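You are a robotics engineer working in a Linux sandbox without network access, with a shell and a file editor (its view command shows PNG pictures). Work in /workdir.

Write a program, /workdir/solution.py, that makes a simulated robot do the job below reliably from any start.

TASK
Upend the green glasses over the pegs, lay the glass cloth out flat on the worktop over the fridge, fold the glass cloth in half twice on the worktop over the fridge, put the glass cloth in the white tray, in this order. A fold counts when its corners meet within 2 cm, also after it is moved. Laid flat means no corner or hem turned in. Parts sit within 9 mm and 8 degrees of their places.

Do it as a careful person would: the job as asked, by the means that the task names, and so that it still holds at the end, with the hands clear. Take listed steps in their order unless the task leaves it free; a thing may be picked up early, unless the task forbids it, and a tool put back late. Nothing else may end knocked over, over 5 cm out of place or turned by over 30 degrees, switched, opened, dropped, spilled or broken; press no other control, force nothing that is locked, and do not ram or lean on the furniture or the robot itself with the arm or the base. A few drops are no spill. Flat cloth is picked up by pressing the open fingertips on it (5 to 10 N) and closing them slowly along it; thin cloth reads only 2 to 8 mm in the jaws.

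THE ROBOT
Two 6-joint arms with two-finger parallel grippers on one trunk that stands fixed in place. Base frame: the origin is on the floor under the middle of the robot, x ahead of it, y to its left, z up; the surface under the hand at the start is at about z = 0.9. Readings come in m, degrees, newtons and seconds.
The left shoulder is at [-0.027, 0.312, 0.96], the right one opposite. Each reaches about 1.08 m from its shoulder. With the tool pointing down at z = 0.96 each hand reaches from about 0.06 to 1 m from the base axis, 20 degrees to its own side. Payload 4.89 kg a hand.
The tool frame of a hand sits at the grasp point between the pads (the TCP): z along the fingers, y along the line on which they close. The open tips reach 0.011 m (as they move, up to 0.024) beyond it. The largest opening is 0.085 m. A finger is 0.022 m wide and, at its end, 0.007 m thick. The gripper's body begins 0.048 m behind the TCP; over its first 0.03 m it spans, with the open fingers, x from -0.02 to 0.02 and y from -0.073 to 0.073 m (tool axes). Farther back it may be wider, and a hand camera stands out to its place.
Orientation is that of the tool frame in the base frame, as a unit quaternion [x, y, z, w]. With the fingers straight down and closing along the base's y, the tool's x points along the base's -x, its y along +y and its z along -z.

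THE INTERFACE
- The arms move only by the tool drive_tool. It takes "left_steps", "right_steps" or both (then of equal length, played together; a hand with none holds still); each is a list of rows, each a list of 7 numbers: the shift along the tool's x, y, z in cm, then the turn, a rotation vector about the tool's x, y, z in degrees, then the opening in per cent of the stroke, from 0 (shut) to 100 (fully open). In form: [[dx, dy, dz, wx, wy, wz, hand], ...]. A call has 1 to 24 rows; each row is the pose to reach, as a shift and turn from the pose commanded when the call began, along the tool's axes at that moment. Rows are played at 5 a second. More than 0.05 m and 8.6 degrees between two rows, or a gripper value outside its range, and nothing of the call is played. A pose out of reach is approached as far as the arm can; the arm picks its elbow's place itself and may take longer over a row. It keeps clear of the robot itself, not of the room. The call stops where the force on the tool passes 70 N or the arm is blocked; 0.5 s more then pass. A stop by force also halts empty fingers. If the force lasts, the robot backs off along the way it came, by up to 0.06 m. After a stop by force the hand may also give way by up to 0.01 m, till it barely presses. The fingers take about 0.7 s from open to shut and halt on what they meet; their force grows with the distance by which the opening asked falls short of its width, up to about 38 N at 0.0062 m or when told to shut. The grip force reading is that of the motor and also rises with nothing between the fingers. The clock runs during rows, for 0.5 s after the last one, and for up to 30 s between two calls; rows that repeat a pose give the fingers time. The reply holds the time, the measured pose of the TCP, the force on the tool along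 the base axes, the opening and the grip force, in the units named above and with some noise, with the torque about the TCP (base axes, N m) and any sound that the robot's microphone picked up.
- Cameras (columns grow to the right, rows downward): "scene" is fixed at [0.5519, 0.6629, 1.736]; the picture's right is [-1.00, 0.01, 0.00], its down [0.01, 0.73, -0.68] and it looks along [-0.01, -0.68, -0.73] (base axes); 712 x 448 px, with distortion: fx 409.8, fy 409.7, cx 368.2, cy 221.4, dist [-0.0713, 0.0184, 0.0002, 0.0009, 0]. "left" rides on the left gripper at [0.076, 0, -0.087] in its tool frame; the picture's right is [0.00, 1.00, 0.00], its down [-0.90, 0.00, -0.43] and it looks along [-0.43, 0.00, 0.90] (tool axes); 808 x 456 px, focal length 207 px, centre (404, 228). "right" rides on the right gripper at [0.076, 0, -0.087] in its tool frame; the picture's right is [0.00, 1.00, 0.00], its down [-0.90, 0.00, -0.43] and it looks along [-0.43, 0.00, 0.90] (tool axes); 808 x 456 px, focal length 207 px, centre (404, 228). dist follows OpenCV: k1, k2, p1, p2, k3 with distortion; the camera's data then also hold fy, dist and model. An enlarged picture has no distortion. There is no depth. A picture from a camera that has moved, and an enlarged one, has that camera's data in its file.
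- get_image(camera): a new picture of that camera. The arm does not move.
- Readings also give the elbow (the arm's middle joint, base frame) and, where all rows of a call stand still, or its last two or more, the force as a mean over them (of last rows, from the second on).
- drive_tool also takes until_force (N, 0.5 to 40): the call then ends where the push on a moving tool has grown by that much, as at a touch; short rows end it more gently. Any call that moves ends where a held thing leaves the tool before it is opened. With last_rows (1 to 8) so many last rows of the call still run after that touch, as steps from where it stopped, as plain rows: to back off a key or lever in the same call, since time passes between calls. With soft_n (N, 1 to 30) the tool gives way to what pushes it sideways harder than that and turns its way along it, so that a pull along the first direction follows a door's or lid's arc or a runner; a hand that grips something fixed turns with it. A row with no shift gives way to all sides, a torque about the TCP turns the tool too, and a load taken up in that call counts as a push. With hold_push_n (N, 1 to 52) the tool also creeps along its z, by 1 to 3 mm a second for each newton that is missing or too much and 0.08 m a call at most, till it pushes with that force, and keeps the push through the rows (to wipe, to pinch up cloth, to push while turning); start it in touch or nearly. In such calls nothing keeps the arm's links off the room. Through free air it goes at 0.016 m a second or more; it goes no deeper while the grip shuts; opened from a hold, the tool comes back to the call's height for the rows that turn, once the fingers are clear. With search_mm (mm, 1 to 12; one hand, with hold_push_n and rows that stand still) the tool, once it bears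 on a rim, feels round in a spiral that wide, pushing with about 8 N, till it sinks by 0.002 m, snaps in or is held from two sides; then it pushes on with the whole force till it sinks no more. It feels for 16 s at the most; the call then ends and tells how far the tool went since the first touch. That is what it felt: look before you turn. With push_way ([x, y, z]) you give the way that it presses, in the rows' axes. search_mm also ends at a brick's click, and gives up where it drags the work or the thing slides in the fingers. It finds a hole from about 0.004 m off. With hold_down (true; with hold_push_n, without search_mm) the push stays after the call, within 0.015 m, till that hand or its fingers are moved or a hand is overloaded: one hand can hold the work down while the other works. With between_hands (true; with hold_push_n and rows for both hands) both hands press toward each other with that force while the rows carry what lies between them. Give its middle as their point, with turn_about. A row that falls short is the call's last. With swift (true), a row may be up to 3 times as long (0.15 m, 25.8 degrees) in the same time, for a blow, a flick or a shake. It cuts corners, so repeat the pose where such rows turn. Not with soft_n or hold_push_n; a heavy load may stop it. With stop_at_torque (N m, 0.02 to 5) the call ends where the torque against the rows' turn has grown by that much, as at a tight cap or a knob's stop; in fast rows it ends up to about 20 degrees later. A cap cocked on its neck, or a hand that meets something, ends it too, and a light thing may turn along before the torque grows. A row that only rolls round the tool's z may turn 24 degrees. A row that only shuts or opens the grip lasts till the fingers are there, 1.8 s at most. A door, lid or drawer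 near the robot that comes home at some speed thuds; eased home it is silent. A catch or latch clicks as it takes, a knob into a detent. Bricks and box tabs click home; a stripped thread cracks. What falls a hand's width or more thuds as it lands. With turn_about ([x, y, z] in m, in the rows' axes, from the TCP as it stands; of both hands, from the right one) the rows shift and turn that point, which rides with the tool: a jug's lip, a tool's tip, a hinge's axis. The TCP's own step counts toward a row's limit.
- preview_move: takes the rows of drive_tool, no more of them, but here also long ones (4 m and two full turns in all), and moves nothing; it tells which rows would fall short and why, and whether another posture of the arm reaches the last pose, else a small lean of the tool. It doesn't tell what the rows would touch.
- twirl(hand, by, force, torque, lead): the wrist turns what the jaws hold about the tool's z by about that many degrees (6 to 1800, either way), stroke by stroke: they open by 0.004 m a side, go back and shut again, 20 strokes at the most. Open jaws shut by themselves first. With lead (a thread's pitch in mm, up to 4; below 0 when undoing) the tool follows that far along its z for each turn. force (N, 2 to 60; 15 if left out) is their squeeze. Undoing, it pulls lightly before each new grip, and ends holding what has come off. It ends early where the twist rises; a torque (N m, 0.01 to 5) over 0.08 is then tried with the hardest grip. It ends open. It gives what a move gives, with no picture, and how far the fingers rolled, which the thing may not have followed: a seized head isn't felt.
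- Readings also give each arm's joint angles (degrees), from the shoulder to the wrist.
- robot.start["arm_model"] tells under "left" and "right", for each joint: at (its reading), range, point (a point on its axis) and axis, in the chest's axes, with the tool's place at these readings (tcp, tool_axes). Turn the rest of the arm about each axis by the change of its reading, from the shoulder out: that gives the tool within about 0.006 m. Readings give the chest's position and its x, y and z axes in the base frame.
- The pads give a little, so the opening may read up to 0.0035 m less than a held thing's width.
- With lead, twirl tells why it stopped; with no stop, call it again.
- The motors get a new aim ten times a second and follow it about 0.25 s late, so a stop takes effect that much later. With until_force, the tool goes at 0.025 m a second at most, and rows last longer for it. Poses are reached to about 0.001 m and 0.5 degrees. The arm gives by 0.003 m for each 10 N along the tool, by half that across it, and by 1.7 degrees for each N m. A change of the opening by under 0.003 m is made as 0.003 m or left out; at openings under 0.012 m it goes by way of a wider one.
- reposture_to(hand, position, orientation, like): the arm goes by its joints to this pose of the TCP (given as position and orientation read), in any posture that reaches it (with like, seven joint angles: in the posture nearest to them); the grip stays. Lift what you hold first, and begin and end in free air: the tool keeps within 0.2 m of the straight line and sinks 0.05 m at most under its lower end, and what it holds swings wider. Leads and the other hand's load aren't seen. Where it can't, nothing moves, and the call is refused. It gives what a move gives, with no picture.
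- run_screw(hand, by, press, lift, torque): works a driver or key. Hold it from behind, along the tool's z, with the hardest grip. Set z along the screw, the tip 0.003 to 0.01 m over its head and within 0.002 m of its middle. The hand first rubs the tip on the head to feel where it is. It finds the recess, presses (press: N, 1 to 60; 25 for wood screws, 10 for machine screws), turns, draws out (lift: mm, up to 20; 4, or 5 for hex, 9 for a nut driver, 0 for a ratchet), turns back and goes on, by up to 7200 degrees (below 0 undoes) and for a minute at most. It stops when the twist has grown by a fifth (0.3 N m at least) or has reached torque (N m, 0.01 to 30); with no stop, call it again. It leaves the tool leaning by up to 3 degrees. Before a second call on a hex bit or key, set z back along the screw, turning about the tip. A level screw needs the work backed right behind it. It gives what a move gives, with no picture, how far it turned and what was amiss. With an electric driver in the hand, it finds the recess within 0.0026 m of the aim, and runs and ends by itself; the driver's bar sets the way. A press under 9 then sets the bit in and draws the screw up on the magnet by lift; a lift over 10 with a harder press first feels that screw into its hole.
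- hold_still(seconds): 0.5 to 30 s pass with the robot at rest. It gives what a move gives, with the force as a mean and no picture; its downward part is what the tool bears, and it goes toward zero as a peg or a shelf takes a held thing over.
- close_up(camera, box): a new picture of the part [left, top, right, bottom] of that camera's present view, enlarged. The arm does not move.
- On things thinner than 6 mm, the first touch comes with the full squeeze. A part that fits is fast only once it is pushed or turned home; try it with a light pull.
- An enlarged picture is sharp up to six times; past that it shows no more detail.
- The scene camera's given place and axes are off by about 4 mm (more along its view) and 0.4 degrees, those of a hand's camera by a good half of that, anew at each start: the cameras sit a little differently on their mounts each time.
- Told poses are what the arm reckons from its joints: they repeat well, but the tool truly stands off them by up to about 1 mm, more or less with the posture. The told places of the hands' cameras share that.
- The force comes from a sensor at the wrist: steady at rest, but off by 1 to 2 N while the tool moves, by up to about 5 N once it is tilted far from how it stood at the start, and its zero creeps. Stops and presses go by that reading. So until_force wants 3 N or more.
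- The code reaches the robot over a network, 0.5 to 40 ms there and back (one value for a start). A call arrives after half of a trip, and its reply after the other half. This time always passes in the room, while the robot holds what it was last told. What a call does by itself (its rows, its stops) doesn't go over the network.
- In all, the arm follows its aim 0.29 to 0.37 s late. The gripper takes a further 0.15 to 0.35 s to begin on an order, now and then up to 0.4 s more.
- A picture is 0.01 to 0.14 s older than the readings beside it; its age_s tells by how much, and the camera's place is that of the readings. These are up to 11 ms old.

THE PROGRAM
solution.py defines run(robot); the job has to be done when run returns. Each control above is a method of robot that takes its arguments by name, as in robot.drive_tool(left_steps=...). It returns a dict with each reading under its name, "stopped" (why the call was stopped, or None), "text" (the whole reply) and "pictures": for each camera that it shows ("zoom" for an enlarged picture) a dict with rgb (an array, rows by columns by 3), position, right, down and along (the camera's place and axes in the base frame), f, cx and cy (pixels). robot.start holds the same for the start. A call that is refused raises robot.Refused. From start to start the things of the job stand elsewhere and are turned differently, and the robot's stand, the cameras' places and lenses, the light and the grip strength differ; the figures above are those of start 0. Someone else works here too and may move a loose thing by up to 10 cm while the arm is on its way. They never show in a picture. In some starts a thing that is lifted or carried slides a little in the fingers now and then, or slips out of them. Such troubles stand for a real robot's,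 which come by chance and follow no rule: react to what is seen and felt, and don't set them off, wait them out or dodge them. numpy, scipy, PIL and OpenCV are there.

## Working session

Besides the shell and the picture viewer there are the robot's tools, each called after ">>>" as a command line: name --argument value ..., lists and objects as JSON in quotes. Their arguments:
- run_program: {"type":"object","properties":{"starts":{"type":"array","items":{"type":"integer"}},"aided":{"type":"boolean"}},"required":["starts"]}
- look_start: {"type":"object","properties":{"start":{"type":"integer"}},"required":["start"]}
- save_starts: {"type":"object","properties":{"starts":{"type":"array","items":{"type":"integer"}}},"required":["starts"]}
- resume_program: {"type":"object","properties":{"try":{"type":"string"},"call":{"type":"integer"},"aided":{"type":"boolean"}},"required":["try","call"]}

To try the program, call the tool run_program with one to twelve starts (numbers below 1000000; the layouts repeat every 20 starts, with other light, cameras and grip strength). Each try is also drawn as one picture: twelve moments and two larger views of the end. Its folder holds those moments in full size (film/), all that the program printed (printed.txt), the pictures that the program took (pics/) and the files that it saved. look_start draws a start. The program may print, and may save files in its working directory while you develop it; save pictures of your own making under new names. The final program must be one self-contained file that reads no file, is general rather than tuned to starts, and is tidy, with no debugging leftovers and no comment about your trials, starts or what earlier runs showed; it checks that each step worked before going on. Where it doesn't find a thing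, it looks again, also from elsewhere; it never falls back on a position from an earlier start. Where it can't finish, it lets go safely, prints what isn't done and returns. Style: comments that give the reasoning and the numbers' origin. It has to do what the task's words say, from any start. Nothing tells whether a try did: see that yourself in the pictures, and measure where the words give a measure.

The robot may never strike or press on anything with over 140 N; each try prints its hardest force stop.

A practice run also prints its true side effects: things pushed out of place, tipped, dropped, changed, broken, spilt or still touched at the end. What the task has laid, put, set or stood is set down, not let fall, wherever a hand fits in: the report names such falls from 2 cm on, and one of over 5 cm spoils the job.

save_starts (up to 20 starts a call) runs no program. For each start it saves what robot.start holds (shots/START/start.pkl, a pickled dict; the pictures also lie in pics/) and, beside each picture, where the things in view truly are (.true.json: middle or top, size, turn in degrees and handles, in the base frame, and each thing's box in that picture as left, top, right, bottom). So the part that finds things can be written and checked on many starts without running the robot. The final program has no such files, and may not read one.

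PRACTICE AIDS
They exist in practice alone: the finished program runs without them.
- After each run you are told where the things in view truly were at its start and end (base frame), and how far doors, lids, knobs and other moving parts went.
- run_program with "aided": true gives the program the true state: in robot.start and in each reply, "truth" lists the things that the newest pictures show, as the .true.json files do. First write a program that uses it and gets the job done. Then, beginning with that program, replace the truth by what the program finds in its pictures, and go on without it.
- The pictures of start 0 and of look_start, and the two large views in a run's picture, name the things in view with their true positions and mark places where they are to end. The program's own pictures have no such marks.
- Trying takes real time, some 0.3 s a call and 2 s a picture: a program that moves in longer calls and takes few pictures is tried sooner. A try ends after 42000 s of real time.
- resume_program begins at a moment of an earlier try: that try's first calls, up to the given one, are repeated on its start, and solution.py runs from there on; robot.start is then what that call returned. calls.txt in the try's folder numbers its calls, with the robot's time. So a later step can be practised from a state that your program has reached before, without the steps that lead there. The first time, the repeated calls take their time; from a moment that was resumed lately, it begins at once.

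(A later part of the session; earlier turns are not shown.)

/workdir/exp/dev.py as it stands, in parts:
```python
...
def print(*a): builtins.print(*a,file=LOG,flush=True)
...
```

```bash
cd /workdir && cat src/c_sight.py
```

```text
class Map:
    """A level patch of the room as a raster: rows run along x, columns along y."""

    def __init__(self, xs, ys, cell=0.001):
        self.origin, self.cell = np.array([xs[0], ys[0]], float), cell
        self.xy = np.stack(np.meshgrid(np.arange(*xs, cell), np.arange(*ys, cell), indexing="ij"), -1)

    @classmethod
    def around(cls, xy, half, cell=0.001):
        return cls((xy[0] - half, xy[0] + half), (xy[1] - half, xy[1] + half), cell)

    def places(self, cells):
        return self.origin + self.cell * np.asarray(cells, float)

    def disc(self, radius):
        size = 2 * round(radius / self.cell) + 1
        return cv2.getStructuringElement(cv2.MORPH_ELLIPSE, (size, size))


# The wood's grain reads up to 0.3 in paleness, the cloth in the shade 0.55.
CLOTH_LIKE = 0.44
SAMPLES = Map((FRONT_EDGE + 0.02, 0.98), (-0.56, 0.38), 0.005).xy


def against_wood(picture):
    """How much yellower and how much redder than the bare worktop each pixel is, whatever the light's colour."""
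    yellow, red = [picture.sample(tone, SAMPLES, TABLE) for tone in picture.tones[1:]]
    # The wood is the reddest large surface; the cloth may cover more than half of what is seen.
    wood = red >= np.nanpercentile(red, 65) if np.isfinite(red).any() else np.ones(red.shape, bool)
    return picture.tones[1] - np.median(yellow[wood]), picture.tones[2] - np.median(red[wood])


def paleness(picture):
    """0 on the wood and about 1 on the cloth and the tray, which are 0.25 less yellow."""
    return against_wood(picture)[0] / -0.25


def clothness(picture):
    """Paleness without the lamps' sheen, which adds white to the wood's yellow where the cloth covers it up."""
    pale, light = paleness(picture), np.exp(2.2 * picture.tones[0])
    seen = picture.sample(pale, SAMPLES, TABLE)
    white = np.median(seen[seen > 0.75]) if (seen > 0.75).any() else 1.0
    yellow = (light * (1 - np.exp(2.2 * 0.25 * (pale - white)))).astype(np.float32)
    # The sheen is up to 0.1 rad across; round it the wood shows how much yellow the light gives there.
    window = np.ones((int(0.2 * picture.K[0, 0]) | 1,) * 2, np.uint8)
    wood = np.maximum(cv2.dilate(cv2.GaussianBlur(yellow, (0, 0), 3), window), 0.3 * light)
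    return np.where(yellow > 0.55 * wood, 0, pale)


def greenness(picture):
    """0 on the wood, the cloth and the wall; 1 where green glass adds 0.2 of yellow over red."""
    yellow, red = against_wood(picture)
    return (yellow - red) / 0.2


class Box:
    """Where a box-shaped thing stands. `size` is its length, its width and the levels of its top and its widest part's foot."""

    def __init__(self, size, x, y, yaw):
        self.size, self.middle, self.yaw = size, np.array([x, y], float), yaw
        self.axes = np.array([heading(yaw)[:2], heading(yaw + 90)[:2]])

    def covers(self, xy, margin):
        return (np.abs((xy - self.middle) @ self.axes.T) < np.array(self.size[:2]) / 2 + margin).all(-1)

    def peg(self, index):
        return self.middle + PEG_STEPS[index] * self.axes[0]

    def contrast(self, views):
        """The mean step across its outline in the views (picture, image that is 1 on the thing), side by side."""
        steps = []
        for axis, sign in itertools.product((0, 1), (1, -1)):
            out, half = sign * self.axes[axis], self.size[axis] / 2
            edge = self.middle + half * out + np.linspace(-0.42, 0.42, 24)[:, None] * self.size[1 - axis] * self.axes[1 - axis]
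            probes = edge + np.array([-0.005, -0.003, -0.001, 0.001, 0.003, 0.005])[:, None, None] * out
            for picture, image in views:
                faces_camera = (picture.p[:2] - self.middle) @ out > half
                seen = picture.sample(image, probes, self.size[3 if faces_camera else 2])
                steps.append(np.nan_to_num(seen[:3].mean(0) - seen[3:].mean(0)).mean())
        return float(np.mean(steps))


def find_box(views, size, area, yaws, known):
    """The box whose outline stands out best. One that is `known` stays unless another place fits clearly better."""
    with np.errstate(invalid="ignore"):
        layers = np.array([picture.sample(image, area.xy, size[2]) for picture, image in views])
        plan = np.nan_to_num(np.nansum(layers - 0.5, 0) / np.isfinite(layers).sum(0)).astype(np.float32)
    patch, options = Map.around((0, 0), 0.2, area.cell).xy + area.cell / 2, []
    for yaw in yaws:
        inner, outline, outer = [Box(size, 0, 0, yaw).covers(patch, margin) for margin in (-0.016, 0, 0.016)]
        fit = cv2.filter2D(plan, -1, (2.0 * outline - inner - outer).astype(np.float32), borderType=cv2.BORDER_CONSTANT)
        options.append((fit.max(), *area.places(np.unravel_index(fit.argmax(), fit.shape)), yaw))
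    start = np.array(max(options)[1:])
    best = optimize.minimize(lambda place: -Box(size, *place).contrast(views), start, method="Nelder-Mead",
                             options={"initial_simplex": start + np.eye(4, 3) * (0.004, 0.004, 1.5), "maxfev": 120})
    found = Box(size, *best.x)
    if known is not None and (-best.fun < max(0.2, 2 * known.contrast(views)) or norm(found.middle - known.middle) < 0.012):
        return known
    return found if -best.fun > 0.1 else None


def find_board(pictures, known=None):
    """The peg board is 0.09 yellower than the worktop; what lies behind glass tells nothing."""
    views = []
    for picture in pictures:
        yellow, red = against_wood(picture)
        views.append((picture, np.where(red < -0.1, np.nan, np.clip(yellow / 0.09, 0, 1))))
    return find_box(views, BOARD, Map((0.55, 1.06), (-0.6, 0.15), 0.004), range(-130, -49, 4), known)


def find_tray(pictures, known=None):
    views = [(picture, np.clip(paleness(picture), 0, 1)) for picture in pictures]
    return find_box(views, TRAY, Map((FRONT_EDGE, 0.85), (SIDE_WALL, -0.15), 0.004), range(-32, 33, 4), known)


def rims(picture, area):
    """How well a glass's rim fits at each place: a thin dark ring, 0.14 m over the worktop."""
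    dark = np.minimum(cv2.morphologyEx(picture.tones[0], cv2.MORPH_BLACKHAT, np.ones((7, 7), np.uint8)) / 0.12, 1)
    dark = np.nan_to_num(picture.sample(dark, area.xy, TABLE + GLASS_HEIGHT))
    # The camera's place is only known to a few millimetres, which makes the ring up to 1 mm larger or smaller.
    on = [ring_mean(dark, radius - 0.0007, radius + 0.0007) for radius in RIM_RADIUS + np.arange(-0.0015, 0.0016, 0.0005)]
    return np.max(on, 0) - (ring_mean(dark, 0.016, 0.0195) + ring_mean(dark, 0.027, 0.03)) / 2


def ring_mean(plan, inner, outer):
    """The mean over a ring round each place of a millimetre raster."""
    radius = np.hypot(*np.mgrid[-30:31, -30:31]) / 1000
    ring = ((radius >= inner) & (radius < outer)).astype(np.float32)
    return cv2.filter2D(plan, -1, ring / ring.sum(), borderType=cv2.BORDER_CONSTANT)


def find_glasses(pictures, board):
    """Where glasses stand off the board: rims with green inside."""
    area, found = Map((0.4, 0.9), (SIDE_WALL, 0.15)), []
    for picture in pictures:
        fit = rims(picture, area)
        green = np.nan_to_num(picture.sample(np.clip(greenness(picture), 0, 2), area.xy, TABLE + GLASS_HEIGHT))
        for cell in np.argwhere((fit > 0.5) & (ring_mean(green, 0, RIM_RADIUS) > 0.4) & (fit == ndimage.maximum_filter(fit, 31))):
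            if not board.covers(area.places(cell), 0.012):
                found.append((fit[tuple(cell)], area.places(cell)))
    glasses = []
    for fit, xy in sorted(found, key=lambda item: -item[0]):
        if all(norm(xy - other) > 2 * GLASS_RADIUS - 0.004 for other in glasses):
            glasses.append(xy)
    return glasses


def find_lying(pictures, posts):
    """The middle of a glass that lies on its side, and the heading of its foot; None if there is none.

    It is what all pictures show green at the level of its axis, apart from the upright glasses in `posts`.
    """
    area, level = Map((FRONT_EDGE, BACK_WALL), (SIDE_WALL, 0.4), 0.002), TABLE + GLASS_RADIUS
    upright = [at(post, z) for post in posts for z in np.arange(TABLE, post[2], 0.01)]
    for picture in pictures:
        picture.hide(upright, [GLASS_RADIUS + 0.004] * len(upright))
    green = np.fmin.reduce([picture.sample(greenness(picture), area.xy, level) for picture in pictures]) > 0.8
    green = cv2.morphologyEx(green.astype(np.uint8), cv2.MORPH_CLOSE, area.disc(0.008))
    outline = outline_of(cv2.morphologyEx(green, cv2.MORPH_OPEN, area.disc(0.012)), area)
    if outline is None:
        return None
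    middle, size, angle = cv2.minAreaRect(outline.astype(np.float32))
    print("   lying", mm(middle), mm(size))  # dev
    if not (0.11 < max(size) < 0.21 and min(size) < 0.08):
        return None
    # The thick foot makes that end the darker one.
    angle += 90 * (size[1] > size[0])
    end = np.arange(0.048, 0.068, 0.002)[:, None, None] * heading(angle)[:2] + np.arange(-0.016, 0.017, 0.002)[:, None] * heading(angle + 90)[:2]
    lighter = sum(np.nan_to_num(picture.sample(picture.tones[0], middle + end, level) - picture.sample(picture.tones[0], middle - end, level)).mean()
                  for picture in pictures)
    print("   lighter", round(lighter / len(pictures), 2))  # dev
    return np.array(middle), wrapped(angle + 180 * (lighter > 0))


def seen_bare(pictures, peg):
    """Whether the pictures show this peg, and none of them shows green glass over it."""
    greens = [picture.sample(greenness(picture), peg + 0.01 * RING[None], level)
              for picture in pictures for level in (BOARD_TOP + 0.03, PEG_TOP - 0.01)]
    return sum(np.isfinite(green).all() for green in greens) >= 2 and not any((green > 1).mean() > 0.3 for green in greens)


def find_rim(picture, xy):
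    """The middle of a rim within 12 mm of this place, or None."""
    area = Map.around(xy, 0.045)
    fit = np.where(np.linalg.norm(area.xy - xy, axis=-1) < 0.012, rims(picture, area), 0)
    return area.places(np.unravel_index(fit.argmax(), fit.shape)) if fit.max() > 0.38 else None


def outline_of(mask, area):
    """The outline of a mask's largest patch, anticlockwise from above, in metres."""
    contours = cv2.findContours(mask.astype(np.uint8), cv2.RETR_EXTERNAL, cv2.CHAIN_APPROX_NONE)[0]
    if not contours:
        return None
    points = area.places(max(contours, key=cv2.contourArea)[:, 0, ::-1])
    return points if cv2.contourArea(points.astype(np.float32), True) > 0 else points[::-1]


def line_through(points):
    along_x, along_y, x, y = cv2.fitLine(points.astype(np.float32), cv2.DIST_L1, 0, 1e-4, 1e-3).ravel()
    return np.array([x, y], float), np.array([along_x, along_y], float)


def cross(a, b):
    return a[..., 0] * b[..., 1] - a[..., 1] * b[..., 0]


class Corner:
    """A corner's tip and the heading into it; its first edge lies clockwise of the second, by `angle`.

    `free` is how far both edges run straight, which tells how much of it lies open.
    """

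    def __init__(self, tip_xy, inward, angle=90.0, long_first=None, free=0.0):
        self.p, self.heading, self.angle = np.array(tip_xy[:2], float), inward, angle
        self.long_first, self.free, self.inward = long_first, free, heading(inward)[:2]

    def edge(self, first):
        return self.heading + (-0.5 if first else 0.5) * self.angle

    def moved(self, tip_xy):
        return Corner(tip_xy, self.heading, self.angle, self.long_first, self.free)


def true_corner(outline, index, pictures):
    """The cloth's own corner at this point of its outline, or None where folds make the bend.

    The red lines are 40 mm apart. One runs along each long edge, and the first cross line lies 20 mm
    from the short edge: so the lines tell an own corner, and which of its edges is the long one.
    """
    point, reach = outline[index], np.arange(7, 36)
    lines = [line_through(outline[(index + s * reach) % len(outline)]) for s in (1, -1)]
    u, v = [way * np.sign(way @ (on - point)) for on, way in lines]
    angle = math.degrees(math.atan2(cross(u, v), u @ v))
    if not 62 < angle < 118:
        return None
    meet = lines[0][0] + u * cross(lines[1][0] - lines[0][0], v) / cross(u, v)
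    if norm(meet - point) > 0.011:
        return None
    steps = np.arange(0.006, 0.05, 0.001)
    patch = meet + steps[:, None, None] * u + steps[None, :, None] * v
    for picture in sorted(pictures, key=lambda picture: norm(picture.p[:2] - point)):
        red = picture.sample(picture.tones[2], patch, TABLE + 0.002)
        if np.isnan(red).any():
            continue
        # Along each edge: how much redder it gets about 20 mm from the corner than about 40 mm from it.
        first, second = [np.mean(band[np.abs(steps - 0.02) < 0.007].max(0) - band[np.abs(steps - 0.04) < 0.007].max(0))
                         for band in (red[:, steps < 0.034], red.T[:, steps < 0.034])]
        if first * second < 0 and min(abs(first), abs(second)) > 0.045:
            edges = [outline[(index + s * np.arange(7, 90)) % len(outline)] - meet for s in (1, -1)]
            free = min((edge @ way)[np.cumsum(np.abs(cross(edge, way)) > 0.007) == 0].max(initial=0)
                       for edge, way in zip(edges, (u, v)))
            return Corner((meet + point) / 2, bearing(u + v), angle, bool(first > 0), free)
    return None


class Sheet:
    """The cloth as it lies: its outline, the box round it, and those of its own corners that lie open."""

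    def __init__(self, outline, pictures):
        self.outline, self.pictures = outline, pictures
        self.area = cv2.contourArea(outline.astype(np.float32))
        self.share = self.area / (CLOTH_LENGTH * CLOTH_WIDTH)
        middle, _, angle = cv2.minAreaRect(outline.astype(np.float32))
        self.middle, self.yaw = np.array(middle, float), (angle + 45) % 90 - 45
        # Anticlockwise: near left, near right, far right, far left.
        self.ends = [Corner(outline[np.argmin(outline @ heading(inward)[:2])], inward)
                     for inward in self.yaw - 45 + 90 * np.arange(4)]
        self.sides = np.array([norm(self.ends[(i + 1) % 4].p - self.ends[i].p) for i in range(4)])
        self.width, self.depth = self.sides[0::2].mean(), self.sides[1::2].mean()
        self.overhangs = (outline[:, 0] < FRONT_EDGE + 0.0105).sum() > 40
        ahead, behind = np.roll(outline, -18, 0) - outline, np.roll(outline, 18, 0) - outline
        bend = np.arctan2(cross(ahead, behind), (ahead * behind).sum(1)) % (2 * math.pi)
        sharp = np.flatnonzero((bend < math.radians(130)) & (bend == ndimage.minimum_filter1d(bend, 41, mode="wrap")))
        self.corners = []
        for corner in filter(None, (true_corner(outline, i, pictures) for i in sharp)):
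            if all(norm(corner.p - known.p) > 0.02 for known in self.corners):
                self.corners.append(corner)

    def near_ends(self):
        return {side: end.p for side, end in zip(SIDES, self.ends)}

    def red_line(self, about):
        """How far behind the near hem the red line runs that is about this far from it; the pattern is off centre."""
        forward, picture = heading(self.yaw)[:2], self.pictures[0]
        ahead, aside = (self.outline - self.ends[0].p) @ forward, cross(forward, self.outline - self.middle)
        hem = self.outline[(ahead < 0.015) & (np.abs(aside) < self.width / 2 - 0.025)]
        behind = about + np.arange(-0.012, 0.012, 0.0005)
        line = reddest(behind, picture.sample(picture.tones[2], hem[:, None] + behind[:, None] * forward, TABLE + 0.003)) if len(hem) else None
        return line or about

    def spurs(self):
        """Where the outline juts out, the farthest from the middle first: these are often corners, though bunched up."""
        ahead, behind = np.roll(self.outline, -50, 0), np.roll(self.outline, 50, 0)
        inward = (ahead + behind) / 2 - self.outline
        jut = np.linalg.norm(inward, axis=1) * np.sign(cross(ahead - self.outline, behind - self.outline))
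        jut = ndimage.gaussian_filter1d(jut, 2, mode="wrap")
        peaks = np.flatnonzero((jut > 0.018) & (jut == ndimage.maximum_filter1d(jut, 81, mode="wrap")))
        spurs = [Corner(self.outline[i], bearing(inward[i]), 0.0, free=jut[i]) for i in peaks]
        return sorted(spurs, key=lambda spur: -norm(spur.p - self.middle))

    def far_hold(self):
        """The farthest place on it, within reach, where open fingers (0.1 m across) both bear on it, or nearly."""
        mask = np.zeros(WORKTOP.xy.shape[:2], np.uint8)
        cv2.fillPoly(mask, [np.round((self.outline - WORKTOP.origin) / WORKTOP.cell).astype(np.int32)[:, ::-1].copy()], 1)
        depth = ndimage.distance_transform_edt(mask) * WORKTOP.cell
        merit = np.minimum(depth, 0.06) + 0.05 * (depth - np.abs(WORKTOP.xy[..., 0] - 0.66))
        return WORKTOP.places(np.unravel_index(merit.argmax(), merit.shape))

    def slant(self):
        """By how much the far hem lies to the left of where it would be in a rectangle."""
        near, far = self.ends[0].p + self.ends[1].p, self.ends[2].p + self.ends[3].p
        return (far - near) / 2 @ unit(self.ends[0].p - self.ends[1].p + self.ends[3].p - self.ends[2].p)

    def curl(self, pictures):
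        """How much higher than the far corners a near one stands, from a left and a right picture.

        The two cameras are about as far apart as they are high, so a raised tip seems shifted by its height.
        """
        shifts = []
        for end in self.ends:
            area = Map.around(end.p + 0.02 * end.inward, 0.07)
            outlines = [pale_outline([picture], area, np.zeros(area.xy.shape[:2], bool)) for picture in pictures]
            left, right = [end.p if outline is None else outline[np.argmin(outline @ end.inward)] for outline in outlines]
            shifts.append(right[1] - left[1])
        print("   curl", mm(shifts))  # dev
        return max(shifts[:2]) - np.mean(shifts[2:])

    def is_folded(self, layers):
        """It has the size of a half or a quarter: the outline shows no layer that stands out by more than 2 cm."""
        size = np.array([CLOTH_WIDTH / 2, 2 * CLOTH_LENGTH / layers])
        return (np.abs(np.sort(self.sides) - np.repeat(size, 2) + 0.005) < 0.022).all() and 0.9 < self.area / size.prod() < 1.08

    def is_flat(self, ironings):
        """All four corners lie open, and no hem is turned in: the outline keeps to their straight joins.

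        The cameras make a flat cloth 0.92 to 0.97 of its area and up to 25 mm short; the more often it has
        been ironed without change, the likelier the fault is theirs, or a kink's that stands up.
        """
        corners = np.array([end.p for end in self.ends])
        dents = [cv2.pointPolygonTest(corners.astype(np.float32), tuple(map(float, p)), True) for p in self.outline[::5]]
        print("   dent", round(1000 * max(dents)), round(1000 * min(dents)))  # dev
        doubt = min(ironings, 7)
        full = np.sort(self.sides) > np.repeat([CLOTH_WIDTH, CLOTH_LENGTH], 2) - 0.027 - 0.001 * doubt
        return (len(self.corners) >= 4 - doubt // 6 and self.share > 0.928 - 0.003 * doubt and full.all() and max(dents) < 0.02
                and (corners > (0.325, -0.235)).all() and (corners < (0.815, 0.355)).all())


def pale_outline(pictures, area, without):
    """The largest pale patch in the first picture; the others fill its blind spots and rule out the lamp's glare."""
    views = [picture.sample(clothness(picture), area.xy, TABLE + 0.002) for picture in pictures]
    pale, possible = views[0], ~without & (area.xy[..., 0] > FRONT_EDGE + 0.009)
    for view in views[1:]:
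        possible &= cv2.dilate((~(view < CLOTH_LIKE)).astype(np.uint8), area.disc(0.004)) > 0
        pale = np.where(np.isnan(pale), view, pale)
    mask = cv2.morphologyEx(((pale > CLOTH_LIKE) & possible).astype(np.uint8), cv2.MORPH_CLOSE, area.disc(0.002))
    outline = outline_of(cv2.morphologyEx(mask, cv2.MORPH_OPEN, area.disc(0.002)), area)
    return outline if outline is not None and len(outline) > 100 else None


def cloth_in(tray, picture):
    """The folded cloth's red lines fill the tray's floor, and nothing pale lies on the wood round the rim."""
    area = Map.around(tray.middle, 0.19)
    lines = cv2.morphologyEx(np.nan_to_num(picture.sample(picture.tones[2], area.xy, TABLE + 0.014)), cv2.MORPH_TOPHAT, area.disc(0.006))
    # The lines are 40 mm apart, so that no place on the cloth is more than 20 mm from one.
    covered = cv2.morphologyEx((lines > 0.06).astype(np.uint8), cv2.MORPH_CLOSE, area.disc(0.03))[tray.covers(area.xy, -0.025)].mean()
    around = tray.covers(area.xy, 0.04) & ~tray.covers(area.xy, 0.012) & (area.xy > (FRONT_EDGE + 0.025, tray.middle[1] - 0.05)).all(-1)
    outside = (picture.sample(clothness(picture), area.xy, TRAY_TOP)[around] > CLOTH_LIKE).mean()
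    print("   in tray", round(covered, 2), round(outside, 3))  # dev
    return covered > 0.6 and outside < 0.05


def steepest_rise(places, lines):
    """Where the rows of `lines` rise most steeply, and by how much in 3 mm, going by the median of what is seen."""
    profile = np.ma.median(np.ma.masked_invalid(lines), 0).filled(np.nan)
    slope = np.nan_to_num(ndimage.gaussian_filter1d(profile, 2, order=1, mode="nearest"))
    return float(places[slope.argmax()]), 6 * slope.max()


def reddest(places, lines):
    """Where the rows of `lines` cross a red line, or None."""
    profile = np.ma.masked_invalid(lines).mean(0).filled(0)
    profile = ndimage.gaussian_filter1d(profile - np.median(profile), 3)
    return float(places[profile.argmax()]) if profile.max() > 0.03 else None


def find_overhang(picture, corner, outward, line):
    """Where a corner that juts over the worktop's edge would lie if it did not droop, and the camera's error along x.

    The worktop's edge is at a known place, which gives that error. The hem itself is hard to tell from the
    floor, so it is reckoned from the red line that runs `line` behind it. None if the edges are not seen.
    """
    xs, outs = FRONT_EDGE + np.arange(-0.03, 0.08, 0.0005), np.arange(-0.07, 0.07, 0.0005)
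    places = np.stack(np.meshgrid(xs, corner[1] + outward * outs, indexing="ij"), -1)
    yellow, red = [picture.sample(tone, places, level) for tone, level in zip(picture.tones[1:], (TABLE, TABLE + 0.003))]
    # The side hem is sought right behind the edge, or farther in where a lamp's sheen bleaches the wood.
    rises = [steepest_rise(outs, yellow[np.abs(xs - FRONT_EDGE - behind) < 0.008]) for behind in (0.016, 0.034, 0.052, 0.07)]
    side, border = max(rises, key=lambda rise: min(rise[1], 0.12))
    edge, wood = steepest_rise(xs, yellow[:, outs > min(side + 0.012, 0.06)].T)
    print("   over", round(wood, 2), round(border, 2), round(1000 * side))  # dev
    if min(wood, border) < 0.05 or abs(edge - FRONT_EDGE) > 0.012 or abs(side) > 0.045:
        return None
    hem, error = corner[0], edge - FRONT_EDGE
    if line:
        near = np.abs(xs - error - hem - line) < 0.019
        seen = reddest(xs[near], red[near][:, np.abs(outs - side + 0.026) < 0.012].T)
        hem = seen - error - line if seen else hem
    return np.array([hem, corner[1] + outward * side]), error
```

```bash
cd /workdir && cat src/d_glass.py
```

```text
# One hand cannot upend a glass between its neighbours and the wall. So the right hand lifts it by its
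# top, the left one takes its middle here and rolls it over, and the right one takes it back by its foot.
# At this height the turning glass and both hands pass over any glass that still stands.
MEETING = Pose([0.55, -0.02, 1.125], down(-70, 52))
UPWARD = -MEETING.R[:, 0]
MEETING_AXES = np.array([MEETING.R[:, 1], np.cross(UPWARD, MEETING.R[:, 1]), UPWARD]).T
# From the first two places the right hand's camera sees every rim from nearly above, and the whole board.
# The other two are for a second look.
GLASS_LOOKOUTS = ((0.63, -0.19, 1.23), (0.73, -0.41, 1.21)), ((0.76, -0.2, 1.21), (0.57, -0.38, 1.23))
# Open worktop that both hands reach, for laying down a fallen glass; and where a hand waits while the other works.
CLEARING = np.array([0.52, 0.1])
WAITING = {"left": Pose([0.45, 0.42, 1.22], down()), "right": Pose([0.45, -0.42, 1.22], down())}
LEFT_WAY_IN = Pose([0.45, 0.2, 1.22], down(-30, 20))
# 10 mm under the glass's width gives the full squeeze, and little to undo if nothing is there.
GRIP_OPENING = 0.038


def meeting(lean, off=0.0):
    """The right hand at the upper end of the glass whose middle is at the meeting place, or `off` it."""
    return Pose(MEETING.p + UPWARD * (GLASS_HEIGHT / 2 - GRIP_DEPTH + off), MEETING_AXES @ down(0, lean))


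def rolled(degrees):
    return Pose(MEETING.p, MEETING.R @ spin(Z, -degrees))


def astride(xy, yaw):
    """The way down onto the middle of a lying glass; the fingertips end 4 mm over the worktop."""
    return [Pose(at(xy, z), down(yaw)) for z in (CARRY, TABLE + 0.11, TABLE + GLASS_RADIUS + 0.002)]


class GlassWork:
    """Upends the glasses over the pegs."""

    def __init__(self, body):
        self.body, self.board, self.lean, self.vacant = body, None, 0.0, HUB[:2]
        self.filled, self.standing, self.lying, self.missed, self.count = [], [], None, [], 0
        self.hub_joints = body.arms["right"].solve(stack([Pose(HUB, down())]), body.joints("right")[None])[0][0]

    @functools.cache
    def approaches(self, post, opening, leans=LEANS):
        return Approaches(self.body.arms["right"], self.hub_joints, post, post[2], opening, leans)

    @staticmethod
    def post(xy, level):
        """A glass as (x, y, top), rounded to 4 mm so that the ways worked out for it serve again after the next look."""
        return (*np.round(xy / 0.004) * 0.004, level + GLASS_HEIGHT)

    def upended(self):
        return [self.post(self.board.peg(j), BOARD_TOP) for j in self.filled]

    def upright(self):
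        return [self.post(xy, TABLE) for xy in self.standing] + self.upended()

    def holds(self, side):
        return GRIP_OPENING + 0.003 < self.body.width(side) < 2 * GLASS_RADIUS + 0.006

    def check_hold(self, side):
        if not self.holds(side):
            raise Trouble("the %s hand holds no glass" % side)

    def grip(self, side):
        self.body.jaws(4, **{side: GRIP_OPENING})
        self.check_hold(side)

    def survey(self):
        """Find the board and the glasses, and see that those put on the pegs are there."""
        body, pictures, self.lying = self.body, [], None
        body.opening["right"] = 0.0
        for lookouts in GLASS_LOOKOUTS:
            for lookout in sorted(lookouts, key=lambda lookout: norm(lookout - body.aim["right"].p)):
                body.go(right=Pose(lookout, down()))
                pictures.append(body.look("right", [144, 0, 664, 294]))
                dev_glass(body, "survey")  # dev
            self.board = find_board(pictures, self.board)
            if self.board is not None:
                self.standing = find_glasses(pictures, self.board)
                self.filled = [j for j in self.filled if not seen_bare(pictures, self.board.peg(j))]
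                self.count = max(self.count, len(self.standing) + len(self.filled))
                print("   seen", mm(self.board.middle), round(self.board.yaw, 1), *map(mm, self.standing), self.filled)  # dev
                if len(self.standing) + len(self.filled) >= len(PEG_STEPS):
                    return
        if self.board is None:
            raise Trouble("the peg board is not in sight")
        self.lying = find_lying(pictures, self.upright())
        self.count = max(self.count, len(self.upright()) + (self.lying is not None))

    def take(self, xy, yaw):
        """Lift a glass by its top, looking twice on the way down in case it has been moved."""
        body, R = self.body, down(yaw, self.lean)
        body.opening["right"] = TAKE_OPENING
        for height in (CARRY, TABLE + GLASS_HEIGHT + 0.05):
            body.go(right=Pose(at(xy, height), R))
            seen = find_rim(body.look("right"), xy)
            dev_glass(body, "hover")  # dev
            # If two surveys in a row find it at the same place, it is the near look that errs.
            if seen is None and all(norm(xy - place) > 0.006 for place in self.missed):
                self.missed.append(xy)
                raise Trouble("the glass is no longer where it stood")
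            # From low down a leaning hand sees the rim too flatly to place it better.
            xy = seen if height == CARRY and seen is not None else xy
        on = Pose(at(xy, TABLE + GLASS_HEIGHT - GRIP_DEPTH), R)
        if body.play(body.tracks({"right": [on]}, 0.01), until_force=6):
            raise Trouble("the fingers met something above the glass")
        self.grip("right")
        body.go(right=[on.shifted(0.02 * Z), Pose(at(xy, CARRY), R), Pose(HUB, down(0, self.lean))])
        self.check_hold("right")

    def turn_over(self, new_lean):
        body, lean = self.body, self.lean
        body.go(right=[meeting(lean, 0.03), meeting(lean)])
        body.go(step=0.025, left=MEETING)
        self.grip("left")
        body.jaws(right=TAKE_OPENING)
        body.go(right=[meeting(lean, 0.09), meeting(new_lean, 0.09)])
        body.go(turn=15, left=[rolled(90), rolled(180)])
        self.take_over(180, new_lean)

    def take_over(self, roll, lean):
        """The right hand takes the glass by its foot from the left one."""
        body = self.body
        self.check_hold("left")
        body.look("right"); dev_glass(body, "rolled")  # dev
        body.go(step=0.02, right=meeting(lean))
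        self.grip("right")
        self.lean = lean
        body.jaws(left=TAKE_OPENING)
        body.go(left=rolled(roll).back(0.12))
        body.go(turn=15, left=[rolled(roll / 2).back(0.12), MEETING.back(0.12)])
        body.go(right=meeting(lean, 0.03))

    def lay_down(self, side, yaw):
        """Lay a glass that is held by its middle in the clearing."""
        body, way = self.body, astride(CLEARING, yaw)
        body.go(**{side: way[:2]})
        body.play(body.tracks({side: [way[2].shifted(-0.004 * Z)]}, 0.005), until_force=5)
        body.jaws(**{side: TAKE_OPENING})
        body.go(**{side: way[0]})

    def pick_up(self):
        """Take a fallen glass by its middle; False if neither hand has room there.

        The left hand then holds it as it does in turning one over. What only the right hand reaches is laid out for it.
        """
        body, (xy, foot) = self.body, self.lying
        posts = self.upright() + [(*self.board.peg(j), PEG_TOP) for j in range(len(PEG_STEPS))]
        for (side, usual), flip in itertools.product((("left", 20), ("right", -20)), (0, 180)):
            yaw, other = wrapped(foot + flip), SIDES[side == "left"]
            ways = {side: [body.aim[side], Pose(at(xy, CARRY), down(usual)), *astride(xy, yaw)], other: [WAITING[other]]}
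            if abs(yaw - usual) < 130 and body.room(ways, LEAVE_OPENING, posts) > 0.003:
                break
        else:
            return False
        say("   picks up with", side, mm(xy), round(foot))  # dev
        body.opening.update(left=TAKE_OPENING, right=TAKE_OPENING)
        body.go(**{other: WAITING[other]})
        body.opening[side] = LEAVE_OPENING + 0.004
        body.go(**{side: ways[side][1:4]})
        seen = find_lying([body.look(side)], self.upright())
        dev_glass(body, "astride")  # dev
        if seen is None or norm(seen[0] - xy) > 0.02:
            raise Trouble("the fallen glass has rolled away")
        # From close by, the glass's place across its axis is known best; the jaws square it up.
        way = astride(xy + cross(heading(yaw), seen[0] - xy) * heading(yaw + 90)[:2], yaw)
        body.go(**{side: way[1]})
        body.play(body.tracks({side: way[2:]}, 0.01), until_force=6)
        if body.fingertips(side)[2] > TABLE + 0.02:
            raise Trouble("the fingers met something beside the fallen glass")
        self.grip(side)
        body.go(**{side: [way[0], Pose(at(xy, CARRY), down(usual))]})
        self.check_hold(side)
        if side == "right":
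            self.lay_down(side, usual)
            body.go(right=Pose(HUB, down()))
            body.go(left=[LEFT_WAY_IN, MEETING.back(0.12)])
            return True
        free = [j for j in range(len(PEG_STEPS)) if j not in self.filled]
        (*_, lean), peg = max((self.approaches(self.post(self.board.peg(j), BOARD_TOP), LEAVE_OPENING).best(self.upright()), j) for j in free)
        body.go(left=[rolled(90).back(0.06), rolled(flip).back(0.06), rolled(flip)])
        body.go(right=[Pose(HUB + (0, -0.1, 0.05), down(0, lean)), meeting(lean, 0.09)])
        self.take_over(flip, lean)
        self.put(peg)
        return True

    def hover(self, xy, level):
        """Carry the held glass over a place, with the hand turned so that it will have room down there."""
        yaw = self.approaches(self.post(xy, level), LEAVE_OPENING, (self.lean,)).best(self.upright())[2]
        self.body.go(right=Pose(at(xy, CARRY), down(yaw, self.lean)))
        self.check_hold("right")

    def set_down(self, level, leeway=0.03):
        """Lower the held glass till it touches; let go only if it then stands on this level.

        It may have slid up to 3 cm in the fingers; a touch above that is a peg's head.
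        """
        body, over, seat = self.body, self.body.aim["right"], level + GLASS_HEIGHT - GRIP_DEPTH
        touched = body.play(body.tracks({"right": [Pose(at(over.p, seat - 0.03), over.R)]}, 0.005), until_force=5)
        print("   seat", round(1000 * (body.pose("right").p[2] - seat)), body.force("right"), bool(touched))  # dev
        self.check_hold("right")
        stands = bool(touched) and body.pose("right").p[2] < seat + leeway
        if stands:
            body.jaws(right=LEAVE_OPENING)
        body.go(right=over)
        return stands

    def put(self, peg):
        """Set the glass over a peg, looking on the way in case the board has been moved."""
        body = self.body
        for _ in range(4):
            body.go(right=Pose(HUB, down(0, self.lean)))
            board, pictures = self.board, [body.look("right")]
            dev_glass(body, "hub")  # dev
            self.hover(board.peg(peg), BOARD_TOP)
            self.board = find_board(pictures + [body.look("right")], board)
            dev_glass(body, "over peg")  # dev
            if self.board is board and self.set_down(BOARD_TOP):
                self.filled.append(peg)
                return
        raise Trouble("the glass does not go over its peg")

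    def recover(self):
        """After a mishap: get both hands clear, and put a glass that is still held back on the worktop."""
        body = self.body
        body.note(body.robot.hold_still(seconds=0.5))
        held = [side for side in SIDES if body.opening[side] == GRIP_OPENING and self.holds(side)]
        if "right" not in held:
            body.jaws(right=TAKE_OPENING)
            body.go(right=Pose(at(body.aim["right"].p, CARRY), body.aim["right"].R))
            body.go(right=WAITING["right"])
        if held == ["left"]:
            body.go(left=Pose(at(body.aim["left"].p, CARRY), body.aim["left"].R))
            self.lay_down("left", 20)
        body.jaws(left=TAKE_OPENING)
        if norm(body.aim["left"].p - MEETING.p) < 0.1:
            body.go(left=body.aim["left"].back(0.12))
        body.go(left=[Pose(at(body.aim["left"].p, max(CARRY, body.aim["left"].p[2])), body.aim["left"].R),
                      rolled(90).back(0.12), MEETING.back(0.12)])
        if "right" in held:
            body.go(right=[Pose(at(body.aim["right"].p, CARRY), body.aim["right"].R), Pose(HUB, down(0, self.lean))])
            self.hover(self.vacant, TABLE)
            if not self.set_down(TABLE, GLASS_HEIGHT / 2):
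                raise Trouble("the glass cannot be set down")

    def upend_one(self):
        free = [j for j in range(len(PEG_STEPS)) if j not in self.filled]
        glasses = [self.post(xy, TABLE) for xy in self.standing]
        pegs = [self.post(self.board.peg(j), BOARD_TOP) for j in free]
        takes = [self.approaches(post, TAKE_OPENING) for post in glasses]
        puts = [self.approaches(post, LEAVE_OPENING) for post in pegs]
        i, j = plan_order(takes, puts, glasses, pegs, self.upended())
        others = glasses[:i] + glasses[i + 1:] + self.upended()
        (_, gap, yaw, lean), new_lean = takes[i].best(others), puts[j].best(others)[3]
        print("glass", mm(self.standing[i]), round(gap, 3), yaw, lean, "peg", free[j], np.array(puts[j].best(others)[1:]))  # dev
        self.vacant, self.lean = self.standing.pop(i), lean
        self.take(self.vacant, yaw)
        self.turn_over(new_lean)
        self.put(free[j])

    def upend_all(self):
        body = self.body
        body.opening["left"] = TAKE_OPENING
        body.go(left=[LEFT_WAY_IN, MEETING.back(0.12)])
        for _ in range(20):
            self.survey()
            if len(self.filled) == len(PEG_STEPS):
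                break
            try:
                if self.lying is not None and self.pick_up():
                    continue
                if not self.standing:
                    break
                self.upend_one()
            except Trouble as trouble:
                say("glass:", str(trouble)[:60])  # dev
                self.recover()
        if not self.filled or len(self.filled) < min(self.count, len(PEG_STEPS)):
            raise Trouble("%d of %d glasses are on the pegs" % (len(self.filled), self.count))
        body.go(left=[LEFT_WAY_IN, LOOKOUTS["left"]])
```

```bash
cd /workdir && python - <<'E'
import glob,re,collections
W=collections.defaultdict(list)
for f in sorted(glob.glob('runs/05[4-9]_*/log.txt')+glob.glob('runs/060_*/log.txt')):
    for l in open(f):
        m=re.match(r'\d+ (\w+) L\(.*?\)w([\d.]+) R\(.*?\)w([\d.]+)',l)
        if m and m.group(1) in('hang','laid','drawn','apex','down','hanging','over','sinking','scooped','pinched'):
            W[m.group(1)]+= [(float(m.group(2)),f[5:-8],'L'),(float(m.group(3)),f[5:-8],'R')]
for k,v in W.items():
    v.sort(); print(k,len(v),[(a,b[:3]+b[9:],c) for a,b,c in v[:7]])
E
grep -h "span" runs/058_*/log.txt | head -40
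```

```text
pinched 198 [(0.0, '05480', 'R'), (0.0, '05598', 'R'), (0.0, '056101', 'R'), (0.0, '056103', 'L'), (0.0, '056106', 'R'), (0.0, '056106', 'R'), (0.0, '056106', 'R')]
hang 164 [(0.4, '060122', 'R'), (1.5, '056104', 'R'), (1.5, '058119', 'R'), (1.6, '058118', 'L'), (1.6, '058122', 'R'), (1.7, '056100', 'L'), (1.9, '05482', 'R')]
laid 246 [(0.4, '060122', 'R'), (1.5, '056104', 'R'), (1.5, '058119', 'R'), (1.6, '056102', 'R'), (1.6, '058118', 'L'), (1.6, '058122', 'R'), (1.7, '056100', 'L')]
scooped 252 [(1.5, '05474', 'L'), (1.5, '05474', 'R'), (1.5, '05482', 'R'), (1.5, '05590', 'L'), (1.5, '05596', 'L'), (1.5, '05599', 'L'), (1.5, '05599', 'R')]
drawn 170 [(1.5, '05474', 'L'), (1.5, '05474', 'R'), (1.5, '05482', 'L'), (1.5, '05482', 'R'), (1.5, '05585', 'L'), (1.5, '05585', 'R'), (1.5, '05590', 'L')]
apex 170 [(1.5, '05474', 'L'), (1.5, '05474', 'R'), (1.5, '05482', 'L'), (1.5, '05482', 'R'), (1.5, '05585', 'L'), (1.5, '05585', 'R'), (1.5, '05590', 'L')]
down 170 [(1.5, '05474', 'L'), (1.5, '05474', 'R'), (1.5, '05482', 'L'), (1.5, '05482', 'R'), (1.5, '05585', 'L'), (1.5, '05585', 'R'), (1.5, '05590', 'L')]
hanging 82 [(3.1, '05586', 'L'), (3.2, '056101', 'L'), (3.5, '05480', 'L'), (3.5, '056101', 'R'), (3.5, '058118', 'R'), (3.6, '058115', 'L'), (3.6, '058116', 'L')]
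over 82 [(3.1, '05586', 'L'), (3.2, '056101', 'L'), (3.5, '05480', 'L'), (3.5, '056101', 'R'), (3.6, '058115', 'L'), (3.6, '058116', 'L'), (3.6, '058120', 'L')]
sinking 82 [(3.1, '05586', 'L'), (3.2, '056101', 'L'), (3.5, '05480', 'L'), (3.5, '056101', 'R'), (3.6, '058115', 'L'), (3.6, '058116', 'L'), (3.6, '058120', 'L')]
   span 0.352 [ 0.3 -2.1 -1. ] [-0.1  2.4 -0.5]
   span 0.395 [-0.2 -2.4 -0.2] [-0.2  1.4  0.8]
   span 0.107 [-0.4 -2.6  0.1] [-0.7  1.   1.3]
   span 0.11 [-1.  -2.4  0.2] [-0.4  1.2  0.3]
   span 0.332 [ 0.4 -2.5  0.2] [-0.6  2.3  0. ]
   span 0.385 [ 1.5 -1.4  0.9] [-0.8  1.6  0. ]
   span 0.105 [ 1.2 -0.6  1.3] [-1.   0.9 -0.4]
   span 0.101 [ 1.2 -1.2  1.4] [-0.6  1.8 -0.4]
   span 0.34 [ 0.4 -0.3 -0.2] [ 0.7  0.1 -0.5]
   span 0.395 [ 0.5 -1.9 -0.9] [-0.9  2.1  0. ]
   span 0.11 [ 0.7 -2.3 -0.8] [ 0.3  1.9 -1.1]
   span 0.11 [ 0.8 -0.2 -0.8] [-0.5  0.2 -0.6]
   span 0.337 [-0.4 -2.2 -0.1] [0.1 2.6 0.1]
   span 0.394 [-0.3 -3.1 -0.3] [-0.1  3.  -0.7]
   span 0.105 [-0.4 -1.7 -0.8] [ 0.3  3.1 -0.8]
   span 0.105 [-0.3 -2.5 -0.8] [ 0.   2.9 -0.3]
   span 0.332 [-0.4 -2.  -0.2] [-0.1  2.1  0.1]
   span 0.387 [-1.1 -2.  -0.8] [0.5 2.1 0.5]
   span 0.102 [-1.8 -0.6 -1.3] [ 1.6  1.5 -0.8]
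   span 0.103 [-1.3 -1.8 -0.9] [1.3 1.8 0.1]
   span 0.31 [ 0.1 -3.1  0.6] [ 0.5  3.  -0.4]
   span 0.397 [ 0.2 -2.3  0.5] [2.9 1.9 0.3]
   span 0.109 [ 0.  -2.6  1.2] [2.3 1.5 0.6]
   span 0.115 [ 0.1 -2.6  1.9] [2.6 0.9 0.8]
   span 0.345 [ 0.  -2.8 -0.3] [-0.5  2.4  0.2]
   span 0.474 [ 0.2 -3.4 -0.3] [-0.7  3.1  0.2]
   span 0.343 [-0.2 -2.3  0.2] [-0.5  1.9  0. ]
   span 0.396 [ 2.2 -4.8  0.1] [-1.3  3.3  1.1]
   span 0.105 [ 1.1 -2.9  2.4] [-1.3  1.4  0.5]
   span 0.111 [ 0.9 -2.6  3. ] [-1.3  2.2  1.2]
   span 0.344 [-0.2 -2.4 -1.6] [ 0.4  2.8 -0.7]
   span 0.39 [ 0.3 -2.5 -2.1] [0.3 1.8 0.2]
   span 0.104 [-0.3 -0.7 -1.7] [ 1.3  2.  -0.2]
   span 0.11 [ 0.  -0.9 -0.8] [-0.5  1.5 -0.9]
   span 0.334 [-0.4 -3.1 -0.6] [-0.1  2.1 -0.4]
   span 0.393 [-0.3 -3.1 -0.2] [-0.4  1.6 -0.4]
   span 0.107 [-0.2 -2.1  0.3] [-0.1  1.9  0.9]
   span 0.106 [-0.3 -1.2  0.1] [-0.3  1.6 -0.1]
   span 0.331 [ 1.1 -3.4 -0.1] [ 0.5  3.2 -0.1]
   span 0.365 [-0.1 -6.2 -0.1] [ 0.7  6.5 -0.4]
```

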